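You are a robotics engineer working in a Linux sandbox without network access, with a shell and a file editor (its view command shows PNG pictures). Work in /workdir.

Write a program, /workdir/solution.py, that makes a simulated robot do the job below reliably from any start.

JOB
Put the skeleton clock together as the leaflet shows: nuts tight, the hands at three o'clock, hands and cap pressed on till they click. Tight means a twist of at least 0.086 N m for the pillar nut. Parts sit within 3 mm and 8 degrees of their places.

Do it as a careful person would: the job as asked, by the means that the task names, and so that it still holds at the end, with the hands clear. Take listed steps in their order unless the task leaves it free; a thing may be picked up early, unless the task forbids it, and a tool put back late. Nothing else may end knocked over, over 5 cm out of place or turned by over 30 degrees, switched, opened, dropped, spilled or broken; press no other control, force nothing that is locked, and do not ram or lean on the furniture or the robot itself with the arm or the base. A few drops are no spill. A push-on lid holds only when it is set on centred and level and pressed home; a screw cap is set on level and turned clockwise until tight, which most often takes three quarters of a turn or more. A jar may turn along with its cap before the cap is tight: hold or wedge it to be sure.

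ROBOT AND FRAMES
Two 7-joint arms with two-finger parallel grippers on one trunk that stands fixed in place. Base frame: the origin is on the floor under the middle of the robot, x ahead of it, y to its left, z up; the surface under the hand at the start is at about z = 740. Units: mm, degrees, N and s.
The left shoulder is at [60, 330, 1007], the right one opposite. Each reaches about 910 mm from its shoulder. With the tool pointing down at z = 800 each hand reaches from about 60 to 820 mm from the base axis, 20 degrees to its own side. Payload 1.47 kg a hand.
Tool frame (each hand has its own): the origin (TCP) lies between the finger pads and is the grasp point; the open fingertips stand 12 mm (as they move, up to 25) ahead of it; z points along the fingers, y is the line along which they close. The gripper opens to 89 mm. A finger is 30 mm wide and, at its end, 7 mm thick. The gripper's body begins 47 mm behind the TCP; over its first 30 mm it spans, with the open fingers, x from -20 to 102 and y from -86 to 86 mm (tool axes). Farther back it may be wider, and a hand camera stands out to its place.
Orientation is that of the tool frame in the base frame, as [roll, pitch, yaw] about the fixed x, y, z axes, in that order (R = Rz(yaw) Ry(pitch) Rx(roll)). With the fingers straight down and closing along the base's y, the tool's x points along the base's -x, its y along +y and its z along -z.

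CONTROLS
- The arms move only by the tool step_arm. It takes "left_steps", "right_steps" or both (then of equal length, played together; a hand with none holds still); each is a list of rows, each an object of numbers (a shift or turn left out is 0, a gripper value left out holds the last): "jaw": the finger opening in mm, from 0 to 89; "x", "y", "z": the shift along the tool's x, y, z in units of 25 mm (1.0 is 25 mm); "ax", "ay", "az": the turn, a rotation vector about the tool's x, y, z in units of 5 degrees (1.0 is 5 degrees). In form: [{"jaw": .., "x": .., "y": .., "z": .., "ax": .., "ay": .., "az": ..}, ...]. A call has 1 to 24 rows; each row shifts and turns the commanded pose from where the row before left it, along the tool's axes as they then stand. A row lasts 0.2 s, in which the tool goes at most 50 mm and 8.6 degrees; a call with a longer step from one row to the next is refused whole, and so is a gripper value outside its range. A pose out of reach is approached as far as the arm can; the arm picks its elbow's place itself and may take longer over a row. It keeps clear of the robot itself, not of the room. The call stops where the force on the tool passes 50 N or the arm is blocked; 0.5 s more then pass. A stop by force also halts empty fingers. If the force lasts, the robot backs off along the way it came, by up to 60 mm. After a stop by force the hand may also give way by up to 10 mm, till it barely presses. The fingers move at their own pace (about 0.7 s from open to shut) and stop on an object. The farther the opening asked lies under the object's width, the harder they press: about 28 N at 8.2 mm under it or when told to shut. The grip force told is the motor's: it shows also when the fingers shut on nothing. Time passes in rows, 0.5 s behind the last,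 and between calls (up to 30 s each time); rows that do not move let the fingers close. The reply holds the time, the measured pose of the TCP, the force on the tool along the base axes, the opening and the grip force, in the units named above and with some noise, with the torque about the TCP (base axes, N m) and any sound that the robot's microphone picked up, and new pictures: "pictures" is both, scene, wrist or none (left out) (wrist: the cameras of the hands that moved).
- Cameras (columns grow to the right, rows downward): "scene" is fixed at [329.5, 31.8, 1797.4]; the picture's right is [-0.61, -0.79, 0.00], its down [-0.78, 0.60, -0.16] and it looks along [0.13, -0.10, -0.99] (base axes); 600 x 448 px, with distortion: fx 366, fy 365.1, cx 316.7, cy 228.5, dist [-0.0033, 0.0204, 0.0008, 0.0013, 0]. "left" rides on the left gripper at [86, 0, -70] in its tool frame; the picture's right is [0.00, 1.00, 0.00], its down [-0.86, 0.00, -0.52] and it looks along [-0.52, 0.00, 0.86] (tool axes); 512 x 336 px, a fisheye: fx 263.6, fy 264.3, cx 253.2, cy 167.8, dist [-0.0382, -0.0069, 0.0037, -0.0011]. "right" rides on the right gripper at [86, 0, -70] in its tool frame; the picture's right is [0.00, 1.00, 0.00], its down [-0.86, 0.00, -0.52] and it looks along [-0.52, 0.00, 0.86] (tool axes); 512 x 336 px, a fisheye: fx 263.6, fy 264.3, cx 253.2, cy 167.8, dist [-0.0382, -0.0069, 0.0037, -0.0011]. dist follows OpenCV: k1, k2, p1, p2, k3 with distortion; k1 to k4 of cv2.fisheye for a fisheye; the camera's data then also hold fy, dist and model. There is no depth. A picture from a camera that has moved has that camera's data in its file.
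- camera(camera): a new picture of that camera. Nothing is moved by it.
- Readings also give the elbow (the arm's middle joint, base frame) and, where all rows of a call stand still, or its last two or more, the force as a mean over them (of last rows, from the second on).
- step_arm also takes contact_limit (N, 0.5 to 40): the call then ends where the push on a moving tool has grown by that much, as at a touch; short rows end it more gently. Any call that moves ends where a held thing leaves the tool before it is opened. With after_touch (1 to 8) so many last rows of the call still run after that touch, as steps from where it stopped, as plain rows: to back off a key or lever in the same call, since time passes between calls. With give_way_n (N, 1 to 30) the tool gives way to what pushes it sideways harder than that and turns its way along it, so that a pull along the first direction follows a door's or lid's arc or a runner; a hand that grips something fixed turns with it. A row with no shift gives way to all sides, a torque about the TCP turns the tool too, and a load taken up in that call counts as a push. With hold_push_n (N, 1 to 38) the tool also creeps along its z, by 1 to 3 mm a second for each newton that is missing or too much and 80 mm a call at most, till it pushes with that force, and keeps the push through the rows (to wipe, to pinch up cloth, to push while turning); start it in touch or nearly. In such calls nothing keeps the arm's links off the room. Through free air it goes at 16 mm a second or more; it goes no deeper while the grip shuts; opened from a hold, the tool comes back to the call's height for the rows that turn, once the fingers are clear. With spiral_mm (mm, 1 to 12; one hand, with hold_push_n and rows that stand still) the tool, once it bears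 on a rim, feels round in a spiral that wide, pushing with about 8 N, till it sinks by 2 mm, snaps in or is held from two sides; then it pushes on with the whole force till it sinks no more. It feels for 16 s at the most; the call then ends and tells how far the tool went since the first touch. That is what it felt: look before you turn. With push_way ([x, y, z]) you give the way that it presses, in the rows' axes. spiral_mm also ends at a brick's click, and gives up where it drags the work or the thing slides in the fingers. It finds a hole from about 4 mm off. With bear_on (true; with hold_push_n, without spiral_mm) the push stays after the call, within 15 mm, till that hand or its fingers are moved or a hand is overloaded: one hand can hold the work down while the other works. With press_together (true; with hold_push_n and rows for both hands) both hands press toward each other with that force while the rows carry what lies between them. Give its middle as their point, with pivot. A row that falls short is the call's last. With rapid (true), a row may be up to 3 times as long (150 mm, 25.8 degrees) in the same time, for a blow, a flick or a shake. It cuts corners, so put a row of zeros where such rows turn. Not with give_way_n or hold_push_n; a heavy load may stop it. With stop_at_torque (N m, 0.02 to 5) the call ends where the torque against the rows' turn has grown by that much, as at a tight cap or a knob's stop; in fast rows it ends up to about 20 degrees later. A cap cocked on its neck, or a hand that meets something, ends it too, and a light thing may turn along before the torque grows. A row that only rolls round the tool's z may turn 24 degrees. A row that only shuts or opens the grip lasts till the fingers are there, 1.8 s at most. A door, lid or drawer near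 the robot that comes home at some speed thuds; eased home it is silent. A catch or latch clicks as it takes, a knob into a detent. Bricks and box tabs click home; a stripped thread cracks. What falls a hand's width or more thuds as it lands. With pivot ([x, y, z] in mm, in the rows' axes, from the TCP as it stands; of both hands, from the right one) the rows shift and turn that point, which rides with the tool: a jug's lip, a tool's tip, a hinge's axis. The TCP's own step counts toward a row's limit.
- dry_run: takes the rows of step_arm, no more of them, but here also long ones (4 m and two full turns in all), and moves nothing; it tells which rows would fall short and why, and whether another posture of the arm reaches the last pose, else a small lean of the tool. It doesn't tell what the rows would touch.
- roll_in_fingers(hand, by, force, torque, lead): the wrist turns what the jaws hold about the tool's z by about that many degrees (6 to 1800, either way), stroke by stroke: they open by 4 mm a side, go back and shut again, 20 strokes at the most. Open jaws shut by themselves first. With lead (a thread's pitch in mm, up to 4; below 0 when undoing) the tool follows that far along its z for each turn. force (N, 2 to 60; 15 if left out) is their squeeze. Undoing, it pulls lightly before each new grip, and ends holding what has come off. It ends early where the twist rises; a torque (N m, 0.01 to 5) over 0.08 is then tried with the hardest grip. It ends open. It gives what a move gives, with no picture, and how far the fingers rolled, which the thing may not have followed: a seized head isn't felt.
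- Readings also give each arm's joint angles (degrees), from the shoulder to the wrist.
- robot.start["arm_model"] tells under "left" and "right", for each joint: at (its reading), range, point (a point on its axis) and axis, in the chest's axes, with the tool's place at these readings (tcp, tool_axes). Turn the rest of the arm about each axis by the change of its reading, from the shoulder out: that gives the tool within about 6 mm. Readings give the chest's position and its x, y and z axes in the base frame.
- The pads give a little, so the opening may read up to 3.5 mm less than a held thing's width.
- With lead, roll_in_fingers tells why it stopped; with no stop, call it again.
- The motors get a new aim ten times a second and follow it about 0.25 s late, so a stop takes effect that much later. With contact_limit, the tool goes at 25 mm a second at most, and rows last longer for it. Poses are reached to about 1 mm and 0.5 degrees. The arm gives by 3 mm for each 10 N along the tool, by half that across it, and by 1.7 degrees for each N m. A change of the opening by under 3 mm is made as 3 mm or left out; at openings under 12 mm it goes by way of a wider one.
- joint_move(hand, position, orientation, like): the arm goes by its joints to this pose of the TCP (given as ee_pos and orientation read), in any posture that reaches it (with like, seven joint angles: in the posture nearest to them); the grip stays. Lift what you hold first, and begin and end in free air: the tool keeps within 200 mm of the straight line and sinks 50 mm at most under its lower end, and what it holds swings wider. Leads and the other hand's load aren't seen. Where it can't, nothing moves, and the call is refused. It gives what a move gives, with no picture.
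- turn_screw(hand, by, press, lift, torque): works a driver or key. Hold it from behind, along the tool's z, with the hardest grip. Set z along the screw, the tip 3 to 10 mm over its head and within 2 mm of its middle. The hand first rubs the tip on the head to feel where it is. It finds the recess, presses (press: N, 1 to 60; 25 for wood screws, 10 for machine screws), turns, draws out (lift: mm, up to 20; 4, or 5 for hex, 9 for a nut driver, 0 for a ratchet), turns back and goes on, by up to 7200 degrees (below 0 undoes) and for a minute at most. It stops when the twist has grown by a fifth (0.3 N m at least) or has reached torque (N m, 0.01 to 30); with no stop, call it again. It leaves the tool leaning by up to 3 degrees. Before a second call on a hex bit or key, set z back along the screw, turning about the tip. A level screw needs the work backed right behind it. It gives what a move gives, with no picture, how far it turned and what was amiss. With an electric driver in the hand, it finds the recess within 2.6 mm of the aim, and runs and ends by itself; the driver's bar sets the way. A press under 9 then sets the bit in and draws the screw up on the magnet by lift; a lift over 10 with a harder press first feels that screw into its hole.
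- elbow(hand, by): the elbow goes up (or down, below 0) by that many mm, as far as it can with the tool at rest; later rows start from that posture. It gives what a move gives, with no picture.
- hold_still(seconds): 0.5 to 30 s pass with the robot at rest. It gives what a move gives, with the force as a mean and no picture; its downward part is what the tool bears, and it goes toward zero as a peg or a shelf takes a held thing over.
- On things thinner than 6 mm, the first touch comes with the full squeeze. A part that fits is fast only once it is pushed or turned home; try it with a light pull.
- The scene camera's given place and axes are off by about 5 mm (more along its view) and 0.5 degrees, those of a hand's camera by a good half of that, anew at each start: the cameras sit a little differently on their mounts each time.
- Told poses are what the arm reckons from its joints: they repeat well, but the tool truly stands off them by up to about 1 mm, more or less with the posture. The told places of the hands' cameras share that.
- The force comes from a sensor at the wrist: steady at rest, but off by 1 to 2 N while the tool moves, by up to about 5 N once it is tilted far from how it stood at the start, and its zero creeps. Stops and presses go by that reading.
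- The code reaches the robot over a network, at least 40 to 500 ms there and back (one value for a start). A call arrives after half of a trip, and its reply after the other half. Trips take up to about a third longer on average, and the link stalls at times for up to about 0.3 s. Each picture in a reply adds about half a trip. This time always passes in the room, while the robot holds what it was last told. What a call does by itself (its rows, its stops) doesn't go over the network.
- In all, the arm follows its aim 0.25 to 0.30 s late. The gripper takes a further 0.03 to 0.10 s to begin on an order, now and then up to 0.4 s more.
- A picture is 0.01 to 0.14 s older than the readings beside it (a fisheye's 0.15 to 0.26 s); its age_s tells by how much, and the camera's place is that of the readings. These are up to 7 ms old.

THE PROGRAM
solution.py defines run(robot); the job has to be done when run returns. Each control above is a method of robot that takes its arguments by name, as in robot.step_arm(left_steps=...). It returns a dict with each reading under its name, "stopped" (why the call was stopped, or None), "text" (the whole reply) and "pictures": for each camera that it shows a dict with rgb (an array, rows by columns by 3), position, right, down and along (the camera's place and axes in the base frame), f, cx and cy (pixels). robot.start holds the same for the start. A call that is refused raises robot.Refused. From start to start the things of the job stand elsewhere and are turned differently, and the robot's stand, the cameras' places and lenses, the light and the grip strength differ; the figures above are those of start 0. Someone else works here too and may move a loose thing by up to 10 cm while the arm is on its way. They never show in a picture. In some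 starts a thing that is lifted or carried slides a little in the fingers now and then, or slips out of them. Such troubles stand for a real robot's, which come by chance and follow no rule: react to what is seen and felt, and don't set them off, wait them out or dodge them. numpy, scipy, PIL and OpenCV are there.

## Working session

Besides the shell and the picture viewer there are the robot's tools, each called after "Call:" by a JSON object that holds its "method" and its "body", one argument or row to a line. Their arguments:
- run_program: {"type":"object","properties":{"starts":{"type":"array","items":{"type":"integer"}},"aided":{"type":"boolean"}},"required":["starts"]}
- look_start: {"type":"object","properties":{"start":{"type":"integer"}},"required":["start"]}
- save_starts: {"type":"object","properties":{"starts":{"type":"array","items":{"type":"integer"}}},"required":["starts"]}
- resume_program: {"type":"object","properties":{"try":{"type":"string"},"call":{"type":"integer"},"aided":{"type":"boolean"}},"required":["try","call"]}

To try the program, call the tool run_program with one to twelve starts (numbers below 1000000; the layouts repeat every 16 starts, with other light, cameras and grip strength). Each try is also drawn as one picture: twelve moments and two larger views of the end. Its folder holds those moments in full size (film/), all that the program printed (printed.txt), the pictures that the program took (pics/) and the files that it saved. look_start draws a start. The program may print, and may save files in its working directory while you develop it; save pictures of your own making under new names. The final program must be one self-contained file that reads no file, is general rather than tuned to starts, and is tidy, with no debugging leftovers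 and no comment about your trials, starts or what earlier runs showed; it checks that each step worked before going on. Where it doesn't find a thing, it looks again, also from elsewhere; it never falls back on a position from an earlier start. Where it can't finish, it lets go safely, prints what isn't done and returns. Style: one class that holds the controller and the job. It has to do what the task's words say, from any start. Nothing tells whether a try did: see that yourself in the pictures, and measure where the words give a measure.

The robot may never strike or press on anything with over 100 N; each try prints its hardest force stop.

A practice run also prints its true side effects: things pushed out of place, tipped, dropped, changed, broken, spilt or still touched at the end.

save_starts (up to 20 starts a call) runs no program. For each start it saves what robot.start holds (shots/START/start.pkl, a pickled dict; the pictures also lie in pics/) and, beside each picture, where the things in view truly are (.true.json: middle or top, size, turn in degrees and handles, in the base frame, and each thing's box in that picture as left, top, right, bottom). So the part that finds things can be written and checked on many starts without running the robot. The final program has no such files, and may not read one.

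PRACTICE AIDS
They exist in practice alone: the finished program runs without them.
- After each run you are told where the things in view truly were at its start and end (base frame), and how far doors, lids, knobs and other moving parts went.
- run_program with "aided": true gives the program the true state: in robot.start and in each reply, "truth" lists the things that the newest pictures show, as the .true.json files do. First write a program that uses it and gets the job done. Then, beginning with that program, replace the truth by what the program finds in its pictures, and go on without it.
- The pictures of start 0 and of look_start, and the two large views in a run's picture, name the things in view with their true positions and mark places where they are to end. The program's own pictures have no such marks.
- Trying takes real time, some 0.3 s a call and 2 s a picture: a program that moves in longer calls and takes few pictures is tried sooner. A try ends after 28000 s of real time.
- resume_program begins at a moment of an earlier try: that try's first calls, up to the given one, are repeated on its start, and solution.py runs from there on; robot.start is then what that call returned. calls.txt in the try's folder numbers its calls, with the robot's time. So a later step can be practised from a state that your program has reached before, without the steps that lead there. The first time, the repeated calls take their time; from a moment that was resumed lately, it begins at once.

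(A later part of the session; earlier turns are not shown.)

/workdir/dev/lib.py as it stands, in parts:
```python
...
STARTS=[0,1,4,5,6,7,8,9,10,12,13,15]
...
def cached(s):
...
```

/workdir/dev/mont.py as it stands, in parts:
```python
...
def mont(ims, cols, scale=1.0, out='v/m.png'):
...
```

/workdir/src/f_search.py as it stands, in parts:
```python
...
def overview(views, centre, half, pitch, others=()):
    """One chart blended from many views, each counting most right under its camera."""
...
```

```bash
cd /workdir && cat dev/s2.py dev/s3.py dev/s8.py dev/s11.py; cat dev/x4.py; ls runs; cat runs/008_start2/log.txt | head -150
```

```text
from lib import *
C=np.array([620.,0,754]);H=(440,600)
def bigs(s):
    A,L=cached(s);V=[v for v in A if v.tag=='survey'];sh=overview(V,C,H,3.5);O=[];T={t['name']:t for t in L};out=[]
    for name,shape,z,yaws,sp,n in(('enamel dial',SHAPES['enamel dial'],752,[0],LOOSE,1),('clock back',CLOCK,740,range(0,45,5),STANDING,2),('board',PEG_BOARD,740,range(0,360,4),STANDING,4),('front plate',SHAPES['front plate'],752,range(0,360,6),LOOSE,3),('rack',RACK,740,range(0,360,4),STANDING,5)):
        r=find_large(shape,z,yaws,sh,V,O,sp,n)
        if name=='clock back':
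            W=views_of(V,r.pose[:3,3],5);R=[fit(CLOCK,r.pose@turn(Z,a),W,STANDING,O,(4,3,2,1.4)) for a in range(0,360,45)];R.sort(key=merit_of,reverse=True);r=R[0];out.append(f'[{R[1].share:.2f}]')
        O.append(Record(name=name,shape=shape,pose=r.pose))
        e=(carry(r.pose,shape.middle)-T[name]['centre']).round(0) if name in T else r.pose[:3,3].round(0)
        out.append(f"{name[:5]} {e} y{heading(r.pose[:,0]):.0f} {r.share:.2f}")
    p=find_leaflet(sh);r=fit(LEAFLET,p,views_of(V,p[:3,3],8),np.r_[8,15,.2,.002,.002,.03],(),(6,4,3,2,1.4,1));O.append(Record(name='leaflet',shape=LEAFLET,pose=r.pose));out.append(f'leaf {p[:2,3]} {r.pose[:2,3]} {heading(r.pose[:,0]):.1f} {r.share:.2f}')
    print(s,' | '.join(out));return O
if __name__=='__main__':
  ims=[]
  for s in STARTS:
    O=bigs(s);pickle.dump([(o.name,o.pose) for o in O],open(f'/tmp/b{s}.pkl','wb'))
    A,L=cached(s);V=[v for v in A if v.tag=='survey'];t0=time.time();sh=overview(V,np.array([620.,0,750]),H,2,O);S,b=busy_spots(sh)
    im=(sh.image*sh.seen[...,None])[::-1,::-1,::-1].astype(np.uint8).copy()
    for (i,j),k in zip(((sh.grid[-1,-1]-S)[:,:2]/sh.pitch).round().astype(int),b): cv2.circle(im,(j,i),int(k*100),(0,255,255))
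    w=[]
    for t in L:
        if t['name'] in SHAPES and t['name'] not in('enamel dial','front plate'):
            c=true_pose(t)[:3,3] if 'hand' in t['name'] and not t['tilt'] else np.array(t['centre']);d=np.linalg.norm((S-c)[:,:2],axis=1);k=d.argmin()
            if d[k]>9 or b[k]<.06: w.append(f"{t['name']} d{d[k]:.0f} b{b[k]:.3f} #{k}")
    print('   spots',len(S),(b>.05).sum(),f'{time.time()-t0:.1f}s',w);ims.append(im)
  mont(ims,4,.8)
from lib import *
C=np.array([620.,0,754]);H=(440,600)
SM=[n for n in SHAPES if n not in('enamel dial','front plate')]
BS={'clock back':CLOCK,'board':PEG_BOARD,'rack':RACK,'leaflet':LEAFLET,**SHAPES}
def setup(s):
    A,L=cached(s);O=[Record(name=n,shape=BS[n],pose=p) for n,p in pickle.load(open(f'/tmp/b{s}.pkl','rb'))];return A,[t for t in L if t['name'] in SM],O
def match(r,L):
    t=min(L,key=lambda t:np.linalg.norm(middle_of(r)-t['centre'])+3*(t['name']!=r.name));d=np.linalg.norm(middle_of(r)-t['centre']);return t,d
if __name__=='__main__':
  for s in [int(a) for a in sys.argv[1:]]:
    A,L,O=setup(s);V=[v for v in A if v.tag=='survey'];t0=time.time();sh=overview(V,np.array([620.,0,750]),H,2,O);S,b=busy_spots(sh);R=[]
    for p,k in zip(S,b):
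        if k<.06 or p[0]<260 or abs(p[1])>520: continue
        R+=identify(SM,p,V,[o for o in O if o.name not in('enamel dial','front plate')],False)
    R.sort(key=merit_of,reverse=True);K=[]
    for r in R:
        if not any(np.linalg.norm(middle_of(r)-middle_of(k))<8 and k.name==r.name for k in K): K.append(r)
    good=[];bad=[]
    for r in K:
        t,d=match(r,L)
        if t['name']==r.name and d<3: good.append(f"{r.name[:4]}{r.name.split()[1][0]} {r.share:.2f}/{merit_of(r):.0f}");t['ok']=1
        elif len(bad)<7: bad.append(f"{r.name[:4]}{r.name.split()[1][0]}@{t['name'][:4] if d<25 else '-'} {r.share:.2f}/{merit_of(r):.0f}")
    print(s,f'{time.time()-t0:.0f}s',', '.join(good));print('    BAD',', '.join(bad));print('    MISS',[(t['name'],t['tilt']) for t in L if 'ok' not in t])
from s3 import *
ims=[]
for s in [int(a) for a in sys.argv[2:]]:
    A,L,O=setup(s);O=[o for o in O if o.name not in('enamel dial','front plate')]
    for t in L:
        if not t['tilt']: continue
        c=np.array(t['centre']);OO=O+[Record(shape=SHAPES[u['name']],pose=true_pose(u)) for u in L if not u['tilt']];line=f"{s} {t['name']} {t['tilt']}:"
        for tag in('survey','close '+t['name']):
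            V=[v for v in A if v.tag==tag];t0=time.time();spot=c*(1,1,0)+(4,-5,750)
            R=identify([t['name']],spot,V,OO,True,8);dt=time.time()-t0;S=identify(SM,spot,V,OO,False)
            if not R: line+=' none';continue
            r=R[0];alt=[q for q in R if q.pose[:3,2]@r.pose[:3,2]<.9]
            line+=f"\n    {tag[:5]} {dt:.1f}s tilt {tilt_of(r.pose):.0f} {r.share:.2f}/{merit_of(r):.1f} err {(middle_of(r)-c).round(0)} rest {(rest_on(OO,r.shape,r.pose)-r.pose)[2,3]:.1f} alt {[(int(tilt_of(q.pose)),round(float(merit_of(q)),1)) for q in alt[:2]]} standing {S[0].name} {merit_of(S[0]):.1f}"
        print(line);ims+=[fitto(overlay(w,[(r.shape,r.pose)],5,others=OO),300,230) for w in V[:3]]
mont(ims,6,out=sys.argv[1])
import lib
from s3 import *
import os
if sys.argv[1]=='make':
  for s in STARTS:
    A,L,O=setup(s);V=[v for v in A if v.tag=='survey'];S,b=busy_spots(overview(V,np.array([620.,0,750]),H,2,O));O=[o for o in O if o.name not in('enamel dial','front plate')];cases=[]
    for t in L:
        c=np.array(t['centre'])
        if not t['tilt']: cases.append(('T','survey',t['name'],true_pose(t),0));continue
        R=identify([t['name']],c*(1,1,0)+(0,0,750),V,O,True,6);p=R[0].pose
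        if t['name']=='centre cap': p=shift(*c)@turn(Z,-95)@turn(Y,90)@shift(z=-6.3);R+=[Record(pose=shift(*c)@turn(Z,a)@turn(Y,b)@shift(z=-6.3)) for a,b in((85,90),(0,0),(0,180))]
        for tag in('survey','close '+t['name']):
            cases.append(('t',tag,t['name'],p,1));cases+=[('a',tag,t['name'],r.pose,1) for r in R if abs(r.pose[:3,2]@p[:3,2])<.9 or (r.pose[:3,2]@p[:3,2]<0 and t['name']!='pillar nut')][-4:]
    F=[]
    for p,k in zip(S,b):
        if k<.06 or p[0]<260 or abs(p[1])>520: continue
        F+=[r for r in identify(SM,p,V,O,False,2) if min(np.linalg.norm(middle_of(r)-t['centre']) for t in L)>35]
    cases+=[('F','survey',r.name,r.pose,0) for r in sorted(F,key=merit_of)[-6:]]
    pickle.dump(cases,open(f'/tmp/k{s}.pkl','wb'))
else:
  for arg in sys.argv[1:]:
    lib.DARK,lib.GREY,lib.TINT,lib.TB=map(float,arg.split(','));res={k:[] for k in 'TtF'};mg=[];cap=[];capf=[0];dv=[]
    for s in STARTS:
        A,L,O=setup(s);O=[o for o in O if o.name not in('enamel dial','front plate')];cur=None
        for kind,tag,name,p,tip in pickle.load(open(f'/tmp/k{s}.pkl','rb')):
            W=views_of([v for v in A if v.tag==tag],carry(p,SHAPES[name].middle),4,O);r=settle(name,p,W,O,TIPPED if tip else STANDING);m=merit_of(r)
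            if kind=='a':
                if r.pose[:3,2]@cur.pose[:3,2]<.9: mg[-1][0]=min(mg[-1][0],merit_of(cur)-m)
                continue
            res[kind].append((r.share,m))
            if kind=='t': cur=r;mg.append([9,f'{s}{name[:3]}{tag[0]}'])
            if name=='centre cap' and not tip: (cap if kind=='T' else capf).append(m)
    T,t,F=(np.array(res[k]) for k in 'TtF');mg.sort()
    print(arg,'T',np.percentile(T[:,0],[5,50]),'t',np.percentile(t[:,0],[10,50]),'F',np.percentile(F[:,0],[50,95]),'cap',np.percentile(cap,[0,50]),np.percentile(capf,[50,100]),[f'{b} {a:.1f}' for a,b in mg[:5]],flush=True)
def run(robot):
    s=E(robot);h='right'
    s.home('left');s.home(h)
    P=[downward((520,-200,880),0),downward((600,-200,880),0)@turn(Y,25),downward((560,-120,880),90),downward((560,-250,880),-60)]
    for still in(0,1,2,3):
        for T in P:
            s.move(h,T,still=still,pictures='wrist');a=s.look(h);s.play(h,[],still=8,pictures='wrist');b=s.look(h)
            g=[cv2.cvtColor(v.image,cv2.COLOR_RGB2GRAY)[20:200,130:380].copy() for v in(a,b)]
            d=cv2.phaseCorrelate(g[0],g[1],cv2.createHanningWindow(g[0].shape[::-1],cv2.CV_32F))[0]
            c=b.pose[:3,3]+b.pose[:3,2]*230
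            print(still,np.round(d,2),'told',(project(b,c)-project(a,c)).round(2),round(a.image.mean()-b.image.mean(),1))
002_start11
003_start0
004_start0
005_start2
005_start3
006_start0
007_start0
008_start2
009_start2
010_start0
010_start1
010_start10
010_start12
010_start13
010_start15
010_start4
010_start5
010_start6
010_start7
010_start8
010_start9
011_start0
['spring barrel', 'great wheel', 'copper wheel', 'escape wheel', 'blued anchor', 'front plate', 'small wheel', 'hour wheel', 'enamel dial', 'pillar nut', 'pillar nut', 'pillar nut', 'hour hand', 'minute hand', 'centre cap']
calib left 6 [594.66 101.74 740.05] yaw -91.6 tilt 0.2 [-0.84 -2.37 -1.07] [-0.16 -0.02 -0.34]
calib right 5 [594.55 101.32 739.93] yaw -91.8 tilt 0.2 [-0.74 -0.06  4.91] [-0.16 -0.01  0.01]
SKIP spring barrel
== great wheel right merit 14.4 t 52.2
 seen [ 587.05 -293.32  739.89] yaw 140.9 tilt 0.0 guess [ 588. -294.  740.] yaw 141.0 tilt 0.0 0.68
 grip 12.0 28.4 err [-0.15  0.72  0.11] [-0.04 -0.2  -0.1 ] [ 0.03 -0.02  0.  ]
 lifted 12.0 [-0.07 -0.36 -0.14] [ 0.04  0.01 -0.01]
 inhand [ 0.62 -0.3  -0.11] [-0.9   1.03  0.06] 0.48 free [ 1.19  0.11 -0.41] [-1.92  1.6   0.05] 0.51
 inhand [0.17 0.2  0.1 ] [-0.75  0.36  0.07] 0.56 free [0.28 0.35 0.22] [-1.08  0.6   0.08] 0.55
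 clock [594.71 101.77 740.06] yaw -91.9 tilt 0.2 0.61 1767 [0.21 0.21 0.16]
  down to 90.9 at [ 0.11  0.24 90.84] [ 0.11  0.01 -0.02] [ 0.  -1.1 -0.1] [0. 0. 0.] 
   .. stopped in row 14 (right hand): the force on the tool changed by as much as was asked; the []
  down to -3 at [-0.09 -0.36 61.94] [ 0.25  0.   -0.03] [-0.5 -0.4 -0.1] [0.   0.03 0.  ] STOP
   .. stopped in row 3 (right hand): the force on the tool changed by as much as was asked; the  []
  down to -3 at [-0.19 -0.46 59.24] [ 0.25  0.   -0.03] [-0.7 -0.7 -0.2] [ 0.02  0.04 -0.01] STOP
   .. stopped in row 3 (right hand): the force on the tool changed by as much as was asked; the  []
  down to -3 at [-0.19 -0.56 58.04] [ 0.25  0.   -0.03] [-0.1 -0.4 -0.3] [ 0.06 -0.02 -0.01] STOP
   .. stopped in row 2 (right hand): the force on the tool changed by as much as was asked; the  []
  down to -3 at [-0.19 -0.46 56.74] [ 0.18 -0.07 -0.02] [-0.6 -0.6  0. ] [0.02 0.01 0.01] STOP
   .. stopped in row 2 (right hand): the force on the tool changed by as much as was asked; the  []
  down to -3 at [-0.19 -0.36 56.24] [ 0.04  0.08 -0.02] [-0.4 -0.8 -0.1] [ 0.03  0.03 -0.01] STOP
 after [ 0.45  0.26 19.39] yaw -89.9 tilt 0.2 0.72 [([595.0, 101.0, 778.0], 168.0, 0, [759.0, 798.0])]
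== copper wheel right merit 14.6 t 82.0
 seen [ 671.98 -224.76  739.93] yaw -174.2 tilt 0.0 guess [ 671.92 -225.01  740.  ] yaw -174.0 tilt 0.0 0.62
 grip 12.0 28.3 err [0.52 0.06 0.77] [ 0.11 -0.31  0.18] [0.08 0.04 0.  ]
 lifted 12.0 [-0.1  -0.58 -0.28] [ 0.07  0.   -0.01]
 inhand [ 0.99  0.16 -0.42] [-0.34  1.13  0.03] 0.45 free [ 3.07  0.23 -1.68] [-0.64  3.06  0.01] 0.53
 inhand [ 0.44  0.07 -0.01] [-0.18  0.53  0.02] 0.59 free [ 1.31  0.05 -0.2 ] [-0.2   1.58 -0.02] 0.61
 clock [594.47 101.57 740.08] yaw -91.8 tilt 0.1 0.62 1853 [0.21 0.21 0.15]
  down to 35.699999999999996 at [-0.43  0.17 35.52] [ 0.23  0.19 -0.02] [-1.9  1.2  0.5] [0.15 0.1  0.  ] 
   .. stopped in row 16 (right hand): the force on the tool changed by as much as was asked; the []
  down to -3 at [0.07 0.07 0.02] [ 0.01 -0.04 -0.01] [ 0.1 -0.2  0.8] [ 0.06 -0.01  0.01] STOP
 after [32.01 11.61 17.39] yaw 29.4 tilt 0.3 0.74 [([606.0, 69.0, 778.0], -63.0, 0, [759.0, 798.0])]
== escape wheel left merit 15.3 t 113.5
 seen [411.48  90.79 739.92] yaw -0.8 tilt 0.0 guess [411.  91. 740.] yaw -1.0 tilt 0.0 0.62
 grip 12.0 28.3 err [-0.08 -0.39  1.08] [0.33 0.3  0.25] [-0.03  0.01 -0.01]
   .. stopped in row 5 (left hand): the held thing left the tool; the commanded pose is now the  []
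 lifted 0.0 [0.28 0.17 0.13] [ 0.02  0.02 -0.01]
 inhand [-0.03  0.38  0.  ] [-0.03  0.03 -0.  ] 0.13 free [-0.42  0.64  0.57] [-0.47  0.18 -0.  ] 0.14
 inhand [-0.24  0.15 -0.01] [-0.22  0.85  0.01] 0.15 free [1.39 1.86 1.49] [-3.64  5.54  0.04] 0.22
 clock [595.41 101.52 740.32] yaw -91.6 tilt 0.2 0.57 1817 [0.21 0.21 0.15]
  down to 35.699999999999996 at [ 0.27 -0.   35.52] [ 0.08 -0.01 -0.  ] [0.1 0.2 0.2] [-0.02  0.   -0.01] 
   .. stopped in row 14 (left hand): the force on the tool changed by as much as was asked; the  []
  down to -3 at [-0.43 -0.3   8.02] [ 0.08 -0.01 -0.  ] [0.  0.1 0.7] [ 0.    0.01 -0.01] STOP
   .. stopped in row 4 (left hand): the force on the tool changed by as much as was asked; the c []
  down to -3 at [-0.33 -0.4   8.02] [ 0.18  0.02 -0.  ] [-0.3  0.2  0.6] [-0.01 -0.01 -0.01] STOP
 after [17.05 37.48 19.88] yaw 134.5 tilt 0.2 0.12 [([414.0, 94.0, 753.0], -9.0, 69, [726.0, 779.0])]
== blued anchor left merit 11.8 t 137.7
 seen [367.68 -89.41 740.  ] yaw -107.4 tilt 0.1 guess [365.55 -90.93 740.  ] yaw -105.0 tilt 0.0 0.55
 grip 12.0 28.2 err [0.57 0.3  0.3 ] [0.3  0.15 0.34] [-0.03  0.04 -0.01]
 lifted 12.0 [ 0.29  0.04 -0.03] [ 0.02  0.06 -0.01]
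 inhand [-0.99 -0.01  0.02] [-1.37 -0.27  0.26] 0.51 free [-3.67  0.29  3.79] [-2.02  1.95 -0.08] 0.61
 inhand [-0.06  0.29  0.03] [-0.63  0.07  0.33] 0.52 free [-0.62  0.77  1.33] [-1.35  1.39 -0.08] 0.53
 clock [595.1  100.67 740.42] yaw -91.8 tilt 0.2 0.58 1830 [0.21 0.21 0.15]
  down to 35.699999999999996 at [-0.75  0.24 35.8 ] [-0.09  0.2  -0.  ] [-1.7  0.   0.4] [ 0.06  0.16 -0.01] 
   .. stopped in row 16 (left hand): the force on the tool changed by as much as was asked; the  []
  down to -3 at [-0.45  0.64 -0.9 ] [-0.11 -0.02 -0.  ] [ 0.3 -0.1  0.5] [0.01 0.03 0.  ] STOP
 after [-13.15  40.56  19.49] yaw -0.3 tilt 0.5 0.65 [([635.0, 109.0, 778.0], -89.0, 0, [759.0, 798.0])]
== front plate left merit 14.2 t 162.1
 seen [644.78 305.22 751.78] yaw -88.7 tilt 0.1 guess [645.2  305.71 752.  ] yaw -89.0 tilt 0.0 0.73
   .. stopped in row 7 (left hand): the force on the tool changed by as much as was asked; the c []
 grip 14.0 27.4 err [0.   0.29 1.37] [0.4  0.23 0.87] [-0.06 -0.05  0.03]
 lifted 14.0 [ 0.17  0.02 -1.03] [ 0.02  0.07 -0.01]
 inhand [ 0.26 -0.39 -0.02] [ 0.2  -0.42 -0.13] 0.5 free [ 0.31 -0.53 -0.02] [ 0.13 -0.41 -0.1 ] 0.5
 inhand [-0.2  -0.33  0.13] [-0.35  0.16 -0.22] 0.53 free [-0.23 -0.44  0.25] [-0.46  0.2  -0.24] 0.52
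 clock [595.4  101.15 740.22] yaw -91.7 tilt 0.2 0.63 1068 [0.21 0.21 0.15]
  down to 50.0 at [-0.48 -0.1  48.98] [ 0.19  0.05 -0.19] [ 0.3  0.  -0.9] [0.04 0.04 0.  ] 
   .. stopped in row 22 (left hand): the force on the tool changed by as much as was asked; the  []
  down to -3 at [-0.38  0.3  -0.42] [ 0.19  0.05 -0.19] [-0.2  0.   0.9] [0.09 0.08 0.  ] STOP
 after [-0.38 -0.54 58.72] yaw -0.2 tilt 0.3 0.76 [([613.0, 101.0, 808.0], -92.0, 0, [800.0, 817.0])]
== pillar nut left merit 13.0 t 186.7
 seen [ 559.78 -113.73  748.  ] yaw -169.0 tilt 0.0 guess [ 559.86 -114.03  748.  ] yaw -169.0 tilt 0.0 0.79
 grip 19.2 28.2 err [ 0.62 -0.07  0.3 ] [ 0.32 -0.12  0.2 ] [ 0.02  0.05 -0.01]
 lifted 19.2 [0.16 0.05 0.06] [ 0.    0.03 -0.01]
 inhand [-0.4  -0.64 -0.03] [-0.11 -0.38 -0.  ] 0.61 free [-1.61 -0.98  0.99] [ 0.63 -1.07 -0.01] 0.6
 inhand [ 0.25 -0.19  0.15] [ 0.06 -1.23  0.01] 0.73 free [-0.89 -0.23  1.27] [ 0.32 -2.01  0.01] 0.75
 clock [594.04 101.31 740.26] yaw -91.6 tilt 0.2 0.54 1218 [0.23 0.21 0.16]
   .. stopped in row 7 (left hand): the force on the tool changed by as much as was asked; the c []
  down to 4.0 at [ 0.2  -0.14  4.2 ] [ 0.03  0.11 -0.1 ] [0.1 0.1 0.5] [-0.01  0.03 -0.02] STOP
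   .. stopped in row 4 (left hand): the force on the tool changed by as much as was asked; the c []
  down to -3 at [ 0.2  -0.14  4.2 ] [ 0.03  0.11 -0.1 ] [0.5 0.1 0.4] [-0.02  0.05 -0.01] STOP
  roll [ 0.5  -0.04  3.6 ] 29.1 265.4 ['chest axes: [[1.0, 0.0, 0.0], [0.0, 1.0, 0.0], [0.0, 0.0, 1.0]]', 'fingers rolled: 1100.0', 'strokes: 7']
  roll [0.8  1.56 2.9 ] 29.6 341.1 ['fingers rolled: 1031.0', 'strokes: 8', 'stopped: the twist at the wrist rose to the torque asked for']
 after [-0.2  66.51 64.39] yaw -30.5 tilt 0.1 0.73 [([661.0, 100.0, 809.0], -129.0, 0, [804.0, 815.0]), ([599.0, -128.0, 753.0], -97.0, 0, [748.0, 759.0]), ([469.0, -254.0, 746.0], -19.0, 0, [740.0, 751.0])]
== pillar nut right merit 12.8 t 350.8
 seen [ 598.86 -128.29  747.99] yaw -97.0 tilt 0.0 guess [ 598.98 -128.14  748.  ] yaw -97.0 tilt 0.0 0.83
 grip 22.4 27.9 err [-0.86 -0.71 -0.89] [-0.27 -1.11  0.32] [-0.01 -0.09 -0.01]
 lifted 22.4 [-0.33 -0.22 -2.69] [-0.02  0.01  0.  ]
 inhand [-0.12 -1.28 -0.05] [-0.08 -2.08 -0.01] 0.75 free [-0.23 -1.46 -0.02] [ 0.03 -2.44 -0.01] 0.77
 inhand [0.5  0.64 0.15] [ 0.56 -0.53  0.09] 0.31 free [2.37 0.74 2.26] [ 2.7  10.42  0.33] 0.69
 clock [593.11 101.75 740.26] yaw -91.2 tilt 0.1 0.01 1234 [0.44 0.41 0.2 ]
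   .. stopped in row 4 (right hand): the force on the tool changed by as much as was asked; the  []
  down to 4.0 at [ 4.53 -0.97 33.98] [ 0.9  -1.12  0.55] [-3.  -2.8  3.1] [ 0.04 -0.01  0.06] STOP
   .. stopped in row 3 (right hand): the force on the tool changed by as much as was asked; the  []
  down to -3 at [ 4.33 -0.97 33.98] [ 0.85 -1.2   0.45] [-0.8 -0.9  0.6] [ 0.03 -0.06  0.  ] STOP
  roll [ 3.33 -2.47 37.48] 0.0 394.1 ['fingers rolled: 200.0', 'strokes: 2', 'stopped: the grip shut on nothing']
 after [ 56.66 -28.07  64.96] yaw 29.7 tilt 0.0 0.02 [([661.0, 100.0, 809.0], -129.0, 0, [804.0, 815.0]), ([447.0, -133.0, 746.0], 61.0, 0, [740.0, 751.0]), ([469.0, -254.0, 746.0], -19.0, 0, [740.0, 751.0])]
== pillar nut left merit 12.4 t 402.4
 seen [ 468.82 -253.69  740.  ] yaw -19.0 tilt 0.0 guess [ 469.14 -254.05  740.  ] yaw -19.0 tilt 0.0 0.77
 grip 19.2 27.6 err [ 1.08 -0.21  0.2 ] [ 0.44 -0.26  0.48] [0.06 0.06 0.  ]
 lifted 19.2 [ 0.34 -0.16  0.14] [ 0.06  0.02 -0.01]
 inhand [-0.52 -0.96 -0.05] [ 0.04 -0.85  0.  ] 0.8 free [-1.28 -1.25  0.53] [ 0.91 -1.41 -0.01] 0.79
 inhand [-0.1  -0.29  0.01] [ 0.41 -0.5   0.04] 0.56 free [ 0.39 -0.67 -0.56] [ 2.32 -0.55  0.06] 0.56
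 clock [595.25 100.23 740.03] yaw -91.6 tilt 0.2 0.33 1315 [0.23 0.26 0.18]
   .. stopped in row 7 (left hand): the force on the tool changed by as much as was asked; the c []
  down to 4.0 at [0.25 0.36 7.61] [ 0.18 -0.14 -0.  ] [0.3 0.3 0.4] [0.02 0.02 0.  ] STOP
   .. stopped in row 3 (left hand): the force on the tool changed by as much as was asked; the c []
  down to -3 at [0.15 0.46 7.51] [ 0.18 -0.14 -0.  ] [0.4 0.2 0.3] [0.04 0.07 0.  ] STOP
  roll [-1.25  2.56  7.31] 29.1 481.6 ['chest axes: [[1.0, 0.0, 0.0], [0.0, 1.0, 0.0], [0.0, 0.0, 1.0]]', 'fingers rolled: 1050.0', 'strokes: 7']
  roll [-1.25  2.46  5.41] 29.1 550.2 ['chest axes: [[1.0, 0.0, 0.0], [0.0, 1.0, 0.0], [0.0, 0.0, 1.0]]', 'fingers rolled: 1080.0', 'strokes: 7']
  roll [-0.45  1.66  5.01] 29.1 581.0 ['fingers rolled: 183.0', 'strokes: 4', 'stopped: the twist at the wrist rose to the torque asked for']
 after [-56.82 -27.91  65.54] yaw 61.0 tilt 0.2 0.74 [([661.0, 100.0, 809.0], -129.0, 0, [804.0, 815.0]), ([447.0, -133.0, 746.0], 61.0, 0, [740.0, 751.0]), ([568.0, 158.0, 809.0], 167.0, 0, [804.0, 815.0])]
== small wheel left merit 14.2 t 584.4
MOVED {'name': 'small wheel', 'centre': [335.0, -181.0, 749.0], 'size': [32.0, 32.0, 14.0], 'yaw': 70.0, 'tilt': 132, 'foot_top_z': [729.0, 769.0]}
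== small wheel left merit 14.4 t 588.7
 seen [ 334.15 -181.38  742.25] yaw 70.1 tilt 0.0 guess [ 335.   -181.    742.25] yaw 70.0 tilt 0.0 0.27
   .. stopped in row 5 (left hand): the force on the tool changed by as much as was asked; the c []
 grip 4.4 25.8 err [-1.05 -2.12 14.15] [-1.02 -0.35  3.38] [-0.08  0.09 -0.02]
 lifted 2.0 [-0.09 -0.07  0.34] [ 0.02 -0.02 -0.02]
 inhand [-0.32  0.03 -0.06] [0.02 0.73 0.  ] 0.11 free [-2.52 -0.82  1.6 ] [4.02 0.65 0.  ] 0.13
 inhand [ 0.47 -0.07  0.06] [ 0.06 -1.05 -0.  ] 0.07 free [ 1.6  -0.95 -0.41] [ 0.48 -0.15  0.01] 0.12
 clock [594.92 101.55 740.04] yaw -91.5 tilt 0.1 0.4 1593 [0.21 0.22 0.16]
   .. stopped in row 3 (left hand): the force on the tool changed by as much as was asked; the c []
  down to 8 at [-0.14 -0.38 17.18] [-0.17 -0.18 -0.01] [ 0.2 -1.3  1.2] [-0.01 -0.05 -0.02] STOP
   .. stopped in row 3 (left hand): the force on the tool changed by as much as was asked; the c []
  down to -3 at [-0.14 -0.08 16.88] [-0.17 -0.18 -0.01] [-0.4 -0.4  0.7] [ 0.03 -0.02 -0.02] STOP
 after [-24.53 -12.26  62.4 ] yaw 164.3 tilt 0.2 0.1 [([589.0, 120.0, 813.0], 15.0, 130, [794.0, 832.0])]
== hour wheel left merit 15.3 t 609.9
 seen [352.61   1.4  739.98] yaw -120.6 tilt 0.0 guess [353.   1. 740.] yaw -121.0 tilt 0.0 0.75
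 grip 12.0 27.9 err [-0.31  0.4   0.72] [-0.04 -0.3   0.39] [ 0.05 -0.02 -0.02]
 lifted 12.0 [-0.05 -0.26  0.19] [ 0.01  0.02 -0.02]
 inhand [0.32 0.21 0.06] [-1.08  2.37  0.17] 0.42 free [ 1.25  0.72 -0.08] [-2.74  4.25  0.18] 0.49
 inhand [0.22 0.3  0.01] [-0.38  0.22  0.07] 0.48 free [0.3  0.65 0.18] [-1.21  0.79  0.11] 0.51
 clock [594.79 101.24 740.21] yaw -91.3 tilt 0.1 0.36 1420 [0.22 0.23 0.17]
  down to 46.0 at [ 0.24  0.31 46.  ] [ 0.08 -0.01  0.09] [-0.1 -0.4  0.1] [ 0.05 -0.02 -0.01] 
   .. stopped in row 9 (left hand): the force on the tool changed by as much as was asked; the c []
  down to -3 at [-0.16  0.51 29.1 ] [ 0.08 -0.01  0.09] [ 0.  -0.4 -0.2] [ 0.05  0.   -0.01] STOP
   .. stopped in row 3 (left hand): the force on the tool changed by as much as was asked; the c []
  down to -3 at [-0.16  0.31 27.7 ] [ 0.08 -0.01  0.09] [-0.4  0.1  0. ] [ 0.03 -0.03 -0.02] STOP
   .. stopped in row 3 (left hand): the force on the tool changed by as much as was asked; the c []
  down to -3 at [-0.26  0.41 26.3 ] [ 0.08 -0.01  0.09] [0.  0.2 0. ] [ 0.04  0.   -0.02] STOP
   .. stopped in row 3 (left hand): the force on the tool changed by as much as was asked; the c []
  down to -3 at [-0.06  0.51 23.7 ] [ 0.08 -0.01  0.09] [-0.8  0.5  0.1] [ 0.02 -0.05 -0.01] STOP
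   .. stopped in row 4 (left hand): the force on the tool changed by as much as was asked; the c []
  down to -3 at [ 0.04  0.31 19.7 ] [ 0.08 -0.01  0.09] [-0.3  0.6  0.6] [ 0.03  0.   -0.01] STOP
 after [ 0.28  0.14 65.37] yaw -45.0 tilt 0.4 0.21 [([595.0, 102.0, 836.0], -140.0, 2, [823.0, 850.0])]
== enamel dial left merit 15.7 t 637.5
 seen [501.01 302.9  752.09] yaw -88.8 tilt 0.1 guess [501.   302.98 752.  ] yaw -89.0 tilt 0.0 0.65
 grip 33.5 27.7 err [ 0.04  0.02 -0.06] [ 0.17 -0.19  0.59] [0.02 0.   0.  ]
```

View /workdir/start0/pics/000_scene.png

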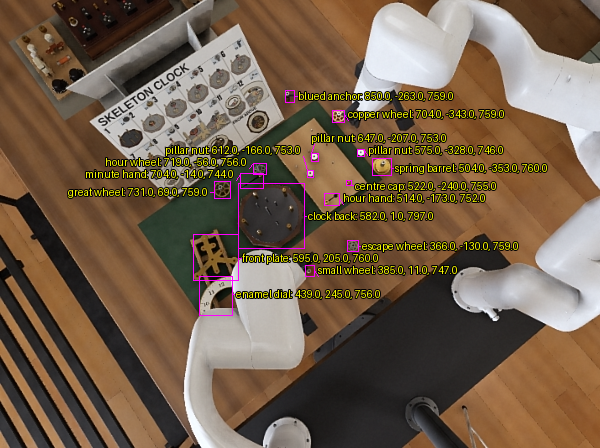

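```bash
cd /workdir && tail -n +150 runs/008_start2/log.txt; cat dev/mont.py; ls /tmp/*.pkl | head -50; cat runs/009_start2/log.txt | head -60; ls runs/008_start2; cat runs/008_start2/printed.txt | tail -20
```

```text
 grip 33.5 27.7 err [ 0.04  0.02 -0.06] [ 0.17 -0.19  0.59] [0.02 0.   0.  ]
 lifted 33.5 [-0.16 -0.19 -1.02] [-0.06  0.01 -0.02]
 inhand [0.22 0.12 0.21] [0.22 0.48 0.  ] 0.58 free [ 0.3  -0.18  0.76] [0.4  0.31 0.2 ] 0.64
 inhand [-0.68 -1.05 -0.26] [ 1.01 -0.75  0.73] 0.55 free [-0.94 -1.45 -0.33] [ 1.15 -1.16  0.85] 0.65
 clock [595.22 100.89 740.45] yaw -91.1 tilt 0.2 0.4 1001 [0.23 0.23 0.17]
   .. stopped in row 5 (left hand): the force on the tool changed by as much as was asked; the c []
  down to 3.0 at [ 0.9  -3.51 20.84] [-0.06 -1.04 -0.57] [-0.7 -0.2  0.3] [-0.04  0.01 -0.02] STOP
   .. stopped in row 3 (left hand): the force on the tool changed by as much as was asked; the c []
  down to -3 at [ 1.8  -3.41 20.94] [-0.06 -1.04 -0.57] [-0.2 -0.1  0.6] [-0.05  0.02 -0.01] STOP
 after [ 0.    0.18 82.91] yaw -0.2 tilt 1.0 0.21 [([599.0, 97.0, 844.0], -91.0, 9, [822.0, 867.0])]
== hour hand left merit 15.0 t 657.5
MOVED {'name': 'hour hand', 'centre': [485.0, -17.0, 746.0], 'size': [55.0, 13.0, 9.0], 'yaw': -163.0, 'tilt': 90, 'foot_top_z': [738.0, 753.0]}
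== hour hand left merit 14.1 t 660.8
 seen [505.01 -11.7  741.7 ] yaw -163.9 tilt 0.0 guess [503.84 -11.24 741.7 ] yaw -163.0 tilt 0.0 0.0
   .. stopped in row 1 (left hand): the held thing left the tool; the commanded pose is now the  []
   .. stopped in row 5 (left hand): the force on the tool changed by as much as was asked; the c []
 grip 58.0 13.2 err [  0.89 -11.9   37.1 ] [-4.27  1.4  12.53] [ 0.18 -0.01  0.02]
 lifted 60.4 [  0.34 -10.79  13.82] [ 0.23 -0.04 -0.01]
 inhand [0.04 0.05 0.  ] [ 0.   -0.05  0.  ] 0.01 free [0.31 0.06 0.09] [ 0.38 -0.29 -0.47] 0.01
 inhand [ 0.2   0.58 -0.02] [-0.07 -0.22  0.2 ] 0.12 free [ 1.6   0.62 -3.19] [ 0.91 -3.92 -0.9 ] 0.17
 clock [595.76 101.28 740.56] yaw -90.4 tilt 0.3 0.27 570 [0.29 0.27 0.18]
  down to 21.0 at [ 1.11  2.23 16.13] [-0.    0.8   0.44] [ 0.2 -0.2  0.5] [ 0.03  0.03 -0.01] 
  down to -3 at [ 1.31  2.63 -8.07] [0.02 0.9  0.44] [ 0.2 -0.2  0.1] [ 0.02  0.03 -0.01] 
  press 10 [  1.91   2.53 -14.17] [-1.83  1.17  6.86] [ 0.05  0.23 -0.03]
  press 20 [  1.91   2.63 -14.27] [-6.55  3.01 18.73] [ 0.1   0.49 -0.03]
  press 30 [  2.01   2.53 -14.27] [-10.82   4.9   28.59] [ 0.15  0.71 -0.04]
 after [-0.2  -0.06 88.44] yaw -0.3 tilt 0.1 0.2 [([485.0, -17.0, 746.0], -163.0, 90, [738.0, 753.0])]
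== minute hand left merit 13.6 t 695.8
 seen [716.83  58.43 740.02] yaw -2.6 tilt 0.0 guess [716.85  59.11 740.  ] yaw -2.0 tilt 0.0 0.74
   .. stopped in row 6 (left hand): the force on the tool changed by as much as was asked; the c []
 grip 13.2 27.7 err [-0.03  0.07  0.08] [-0.07 -0.3   1.7 ] [-0.01  0.05 -0.02]
 lifted 13.2 [ 0.   -0.26  0.24] [ 0.05  0.01 -0.02]
 inhand [-0.1  -0.47  0.02] [ 0.04 -0.65  0.52] 0.46 free [-1.06 -0.89  0.98] [ 2.84 -1.22  3.2 ] 0.47
 inhand [-0.64  0.29  0.01] [-0.08  0.59  0.19] 0.67 free [-2.36  0.47  1.67] [-0.57  0.32 -0.26] 0.71
 clock [594.75 101.41 740.66] yaw -92.1 tilt 0.4 0.4 550 [0.24 0.32 0.18]
  down to 12.0 at [ 0.02  1.06 11.14] [ 0.11  0.1  -0.1 ] [0.4 2.  0.7] [ 0.1   0.03 -0.01] 
   .. stopped in row 3 (left hand): the force on the tool changed by as much as was asked; the c []
  down to -3 at [-0.08  1.06  8.94] [ 0.11  0.1  -0.1 ] [ 0.3  0.9 -0.1] [ 0.11  0.02 -0.02] STOP
   .. stopped in row 7 (left hand): the force on the tool changed by as much as was asked; the c []
  down to -3 at [0.12 1.16 3.94] [ 0.2  -0.01 -0.  ] [0.2 2.2 0.1] [ 0.1   0.01 -0.02] STOP
   .. stopped in row 5 (left hand): the force on the tool changed by as much as was asked; the c []
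  down to -3 at [0.32 0.86 2.54] [ 0.2  -0.11 -0.  ] [-0.7  2.5  1.1] [ 0.08 -0.03  0.  ] STOP
   .. stopped in row 4 (left hand): the force on the tool changed by as much as was asked; the c []
  down to -3 at [0.22 0.86 2.14] [ 0.4  -0.31  0.19] [-1.   2.4  0.7] [ 0.09 -0.09 -0.01] STOP
   .. stopped in row 3 (left hand): the force on the tool changed by as much as was asked; the c []
  down to -3 at [0.32 0.96 2.24] [-0.09  0.1  -0.3 ] [-0.2  2.9  0.6] [0.14 0.   0.  ] STOP
  press 10 [0.12 1.06 0.64] [-2.32  4.51  8.04] [ 0.18  0.09 -0.01]
  press 20 [0.32 0.96 0.14] [-7.54  7.13 18.37] [ 0.21  0.17 -0.01]
   ..  ['heard: snap']
  press 30 [ 0.42  0.86 -1.26] [-13.13   9.72  28.21] [0.3  0.25 0.02]
 after [ 0.02 -0.24 99.05] yaw 0.7 tilt 0.2 0.6 [([629.0, 101.0, 843.0], -91.0, 0, [839.0, 848.0])]
== centre cap right merit 13.0 t 735.1
 seen [ 580.04 -225.97  740.01] yaw -47.0 tilt 0.0 guess [ 580. -226.  740.] yaw -47.0 tilt 0.0 0.71
 grip 14.0 27.9 err [ 0.46 -0.73 -0.31] [-0.64 -0.17  0.11] [ 0.05 -0.12 -0.01]
 lifted 14.0 [-0.42  0.17 -0.28] [-0.03 -0.05  0.  ]
 inhand [-0.29  0.19 -0.02] [-0.02  1.42 -0.  ] 0.57 free [-0.56  0.19  0.32] [ 0.07  2.25 -0.  ] 0.59
 inhand [ 0.35  0.35 -0.05] [-0.07 -0.11  0.01] 0.54 free [ 2.02  0.48 -1.57] [-0.79  0.38  0.02] 0.57
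 clock [595.12 102.39 740.54] yaw -91.4 tilt 0.4 0.38 541 [0.26 0.26 0.18]
  down to 3.0 at [-0.01 -0.12  2.75] [-0.05 -0.23  0.  ] [-0.9  0.2  0. ] [ 0.02 -0.09  0.  ] 
   .. stopped in row 4 (right hand): the force on the tool changed by as much as was asked; the  []
  down to -3 at [0.29 0.18 1.45] [-0.05 -0.23  0.  ] [-0.9  0.   0.6] [ 0.02 -0.1   0.  ] STOP
   .. stopped in row 4 (right hand): the force on the tool changed by as much as was asked; the  []
  down to -3 at [0.29 0.38 1.45] [ 0.03 -0.02 -0.  ] [-0.7 -0.4  0.9] [ 0.04 -0.07  0.  ] STOP
  press 10 [0.39 0.58 1.15] [-2.66 -2.25  7.89] [-0.02 -0.02  0.01]
   ..  ['heard: snap']
  press 20 [ 0.29  0.68 -1.65] [-5.72 -4.33 16.59] [-0.09  0.    0.  ]
  press 30 [ 1.69  1.88 -8.05] [-6.33 -5.03 24.22] [-0.18  0.   -0.05]
 after [  0.02  -0.03 107.83] yaw 73.9 tilt 0.2 0.6 [([595.0, 102.0, 854.0], -17.0, 0, [848.0, 861.0])]
import sys, cv2, numpy as np
def mont(ims, cols, scale=1.0, out='v/m.png'):
    ims=[cv2.resize(i,None,fx=scale,fy=scale,interpolation=cv2.INTER_CUBIC) for i in ims]
    h=max(i.shape[0] for i in ims); w=max(i.shape[1] for i in ims)
    rows=(len(ims)+cols-1)//cols
    m=np.zeros((rows*h,cols*w,3),np.uint8)
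    for k,i in enumerate(ims):
        if i.ndim==2: i=cv2.cvtColor(i,cv2.COLOR_GRAY2BGR)
        m[k//cols*h:k//cols*h+i.shape[0],k%cols*w:k%cols*w+i.shape[1]]=i
    cv2.imwrite(out,m)
if __name__=='__main__':
    cols=int(sys.argv[1]); sc=float(sys.argv[2])
    mont([cv2.imread(f) for f in sys.argv[3:]],cols,sc)
/tmp/b0.pkl
/tmp/b1.pkl
/tmp/b10.pkl
/tmp/b12.pkl
/tmp/b13.pkl
/tmp/b15.pkl
/tmp/b4.pkl
/tmp/b5.pkl
/tmp/b6.pkl
/tmp/b7.pkl
/tmp/b8.pkl
/tmp/b9.pkl
/tmp/c0.pkl
/tmp/c1.pkl
/tmp/c10.pkl
/tmp/c12.pkl
/tmp/c13.pkl
/tmp/c15.pkl
/tmp/c4.pkl
/tmp/c5.pkl
/tmp/c6.pkl
/tmp/c7.pkl
/tmp/c8.pkl
/tmp/c9.pkl
/tmp/k0.pkl
/tmp/k1.pkl
/tmp/k10.pkl
/tmp/k12.pkl
/tmp/k13.pkl
/tmp/k15.pkl
/tmp/k4.pkl
/tmp/k5.pkl
/tmp/k6.pkl
/tmp/k7.pkl
/tmp/k8.pkl
/tmp/k9.pkl
dict_keys(['stopped', 'text', 'clock', 'left_ee_pos', 'left_orientation', 'left_wrist_force', 'left_moment', 'left_grip_width', 'left_gripper_force', 'left_joint angles', 'left_elbow', 'right_ee_pos', 'right_orientation', 'right_wrist_force', 'right_moment', 'right_grip_width', 'right_gripper_force', 'right_joint angles', 'right_elbow', "left joints allow a turn about the tool's z of", 'chest position', 'chest axes', 'stopped in row 4 (left hand)', 'truth', 'pictures', 'arm_model']) 19.587377560079346 [17.0, 40.6, 5.9, 81.5, -5.6, 56.7, 22.7]
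back 207.6 [-0.2  0.2 -0.4] roll 135 tilt 1.88 27.2 [0.3 0.1 0.2] [-0.02  0.05 -0.01] 
shut 208.6 [-0.1 -0.4 -0.2] roll 135 tilt 1.7 19.2 [-0.42 -0.4   0.43] [-0.05  0.13 -0.01] 
turn 212.0 [ 0.   0.4 -1.5] roll -135 tilt 1.88 19.2 [-1.  -0.8  2.7] [-0.1   0.01 -0.03] [([595.0, 101.0, 797.0], -92.0, 0), ([661.0, 99.0, 814.0], -34.0, 0)]
back 216.0 [ 0.3  0.4 -2.7] roll 135 tilt 1.9 27.2 [ 0.4 -0.2 -0.1] [ 0.02  0.05 -0.01] 
shut 217.0 [-0.4  0.2 -2.7] roll 135 tilt 1.71 19.6 [-0.76  0.03  0.59] [0.02 0.13 0.  ] 
turn 220.5 [-0.3  0.  -3.6] roll -135 tilt 1.68 19.2 [-3.7  1.1  2. ] [0.05 0.04 0.  ] [([595.0, 101.0, 797.0], -92.0, 0), ([661.0, 99.0, 813.0], 54.0, 0)]
back 225.1 [ 0.2  0.8 -4.9] roll 135 tilt 1.93 27.2 [0.2 0.  0.7] [ 0.01  0.03 -0.01] 
shut 226.1 [-0.2  0.3 -4.9] roll 135 tilt 1.75 19.6 [-1.01  0.14  0.62] [-0.03  0.14 -0.01] 
   .. stopped in row 12 (left hand): the torque grew by the amount asked; the commanded pose is  []
turn 229.8 [-0.1 -0.1 -5.5] roll -96 tilt 1.22 19.2 [-0.5  0.2  0.7] [0.02 0.12 0.  ] [([595.0, 101.0, 797.0], -92.0, 0), ([661.0, 99.0, 813.0], -177.0, 0)]
, -330.0, 1246.9]
left joints allow a turn about the tool's z of: [100.0, -290.0]
chest position: [-0.0, -0.2, 1006.9]
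chest axes: [[1.0, 0.0, 0.0], [0.0, 1.0, 0.0001], [0.0, -0.0001, 1.0]]
stopped in row 12 (left hand): the torque grew by the amount asked; the commanded pose is now the measured one
rest 230.8 [-0.1 -0.1 -5.5] roll -96 tilt 1.3 19.2 [ 0.31 -0.51  0.14] [0.02 0.08 0.  ] 
back 234.6 [-0.3 -0.6 -5.6] roll 135 tilt 1.36 27.2 [ 0.3  0.  -0.3] [-0.02  0.05 -0.02] 
shut 235.6 [ 0.   0.  -5.5] roll 135 tilt 1.26 19.6 [ 0.89 -0.17  0.36] [-0.04  0.09 -0.01] 
   .. stopped in row 4 (left hand): the torque grew by the amount asked; the commanded pose is n []
turn 236.9 [ 0.   0.  -5.6] roll 88 tilt 1.04 19.6 [ 1.5 -0.8  0.6] [-0.01  0.11 -0.02] [([595.0, 101.0, 797.0], -92.0, 0), ([661.0, 99.0, 812.0], 137.0, 0)]
0.2, 1247.0]
left joints allow a turn about the tool's z of: [290.0, -100.0]
chest position: [0.1, -0.1, 1006.9]
chest axes: [[1.0, 0.0, -0.0001], [0.0, 1.0, -0.0001], [0.0001, 0.0001, 1.0]]
stopped in row 4 (left hand): the torque grew by the amount asked; the commanded pose is now the measured one
back 239.3 [ 0.2 -0.5 -5.6] roll 135 tilt 1.36 27.2 [-0.2  0.4  2.8] [ 0.03  0.13 -0.01] 
shut 240.3 [ 0.1  0.1 -5.3] roll 135 tilt 1.36 19.6 [0.59 0.46 0.57] [-0.04  0.05  0.  ] 
   .. stopped in row 5 (left hand): the torque grew by the amount asked; the commanded pose is n []
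turn 241.9 [-1.   0.2 -5.7] roll 56 tilt 0.86 19.6 [1.3 0.5 0.3] [0.01 0.08 0.  ] [([595.0, 101.0, 797.0], -91.0, 0), ([661.0, 100.0, 812.0], 59.0, 0)]
.0, -330.2, 1247.0]
left joints allow a turn about the tool's z of: [250.0, -140.0]
chest position: [0.1, -0.1, 1006.9]
chest axes: [[1.0, 0.0, 0.0], [0.0, 1.0, -0.0001], [0.0, 0.0001, 1.0]]
stopped in row 5 (left hand): the torque grew by the amount asked; the commanded pose is now the measured one
back 244.4 [-1.2 -0.4 -5.5] roll 135 tilt 1.08 26.8 [0.2 0.2 0. ] [-0.03  0.04 -0.02] 
shut 245.4 [-0.3  0.7 -5.7] roll 135 tilt 1.08 19.2 [ 2.19 -0.2  -0.09] [-0.01  0.1  -0.01] 
   .. stopped in row 5 (left hand): the torque grew by the amount asked; the commanded pose is n []
turn 247.4 [-1.3  1.3 -5.9] roll 35 tilt 0.58 19.2 [0.8 0.5 0.7] [ 0.01  0.05 -0.03] [([594.0, 102.0, 797.0], -91.0, 0), ([660.0, 100.0, 812.0], -41.0, 0)]
0, -330.2, 1247.1]
left joints allow a turn about the tool's z of: [230.0, -160.0]
chest position: [-0.0, -0.1, 1006.9]
chest axes: [[1.0, 0.0, 0.0], [0.0, 1.0, -0.0001], [0.0, 0.0001, 1.0]]
stopped in row 5 (left hand): the torque grew by the amount asked; the commanded pose is now the measured one
back 250.1 [-1.2  1.2 -5.4] roll 135 tilt 0.86 27.2 [ 0.5 -0.1  0.1] [ 0.01  0.08 -0.01] 
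shut 251.1 [-1.1  1.8 -5.7] roll 135 tilt 0.86 19.6 [ 2.14  0.05 -0.06] [0.02 0.04 0.  ] 
turn 255.9 [-1.3  1.2 -5.8] roll -135 tilt 0.64 19.6 [0.1 1.3 3.8] [0.09 0.09 0.02] [([594.0, 101.0, 797.0], -91.0, 0), ([660.0, 100.0, 811.0], 51.0, 0)]
back 260.4 [-1.5  1.3 -6. ] roll 136 tilt 0.51 27.2 [ 1.1 -0.3  2.4] [0.03 0.14 0.01] 
shut 261.4 [-1.1  1.4 -5.7] roll 135 tilt 0.64 19.6 [1.47 0.22 2.64] [-0.01  0.18  0.  ] 
turn 265.2 [-1.2  0.9 -5.7] roll -135 tilt 0.64 19.6 [0.  0.8 3.6] [ 0.02  0.13 -0.02] [([594.0, 101.0, 797.0], -91.0, 0), ([660.0, 100.0, 811.0], 142.0, 0)]
back 269.2 [-1.7  1.6 -6.1] roll 135 tilt 0.36 27.2 [-0.6  1.   3.2] [ 0.04  0.16 -0.02] 
shut 270.4 [-1.6  1.1 -5.7] roll 135 tilt 0.95 19.6 [0.58 0.4  3.25] [0.02 0.11 0.  ] 
turn 274.6 [-1.7  0.2 -5.7] roll -135 tilt 0.57 19.2 [-0.8 -0.9  4.5] [-0.04  0.08 -0.01] [([594.0, 101.0, 797.0], -91.0, 0), ([660.0, 99.0, 810.0], -126.0, 0)]
back 279.1 [-1.8  0.7 -6. ] roll 136 tilt 0.61 27.6 [-0.7  0.6  3.1] [ 0.03  0.13 -0.03] 
shut 280.1 [-1.3  0.5 -5.8] roll 136 tilt 0.58 19.2 [-0.8   0.23  3.45] [0.05 0.17 0.01] 
   .. stopped in row 9 (left hand): the torque grew by the amount asked; the commanded pose is n []
turn 283.5 [-1.1  0.  -5.8] roll -34 tilt 0.64 19.2 [ 2.  -0.5  0.3] [-0.13  0.12  0.01] [([594.0, 101.0, 797.0], -92.0, 0), ([660.0, 99.0, 810.0], 65.0, 0)]
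 [-117.0, -329.9, 1247.0]
left joints allow a turn about the tool's z of: [160.0, -230.0]
chest position: [-0.0, -0.2, 1006.9]
calls.txt
film
film.png
log.txt
pics
printed.txt
shots.pkl
solution.py
```

```bash
cd /workdir && export OMP_NUM_THREADS=1 OPENBLAS_NUM_THREADS=1 && cat > dev/ov.py <<'E'
from lib import *
ims=[]
for s in STARTS:
    A,L=cached(s);V=[v for v in A if v.tag=='survey']
    for v in V: v.image=v.p['rgb'].astype(np.float32)
    sh=overview(V,np.array([620.,0,750]),(400,560),1.9)
    im=(sh.image*sh.seen[...,None])[::-1,::-1,::-1].astype(np.uint8).copy();cv2.putText(im,str(s),(5,25),0,.8,(0,255,255),2);ims.append(im)
mont(ims,3,out='/tmp/ov.png')
E
cd dev && python ov.py && ls -la /tmp/ov.png
```

```text
-rw-r--r-- 1 agent agent 4007377 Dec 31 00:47 /tmp/ov.png
```

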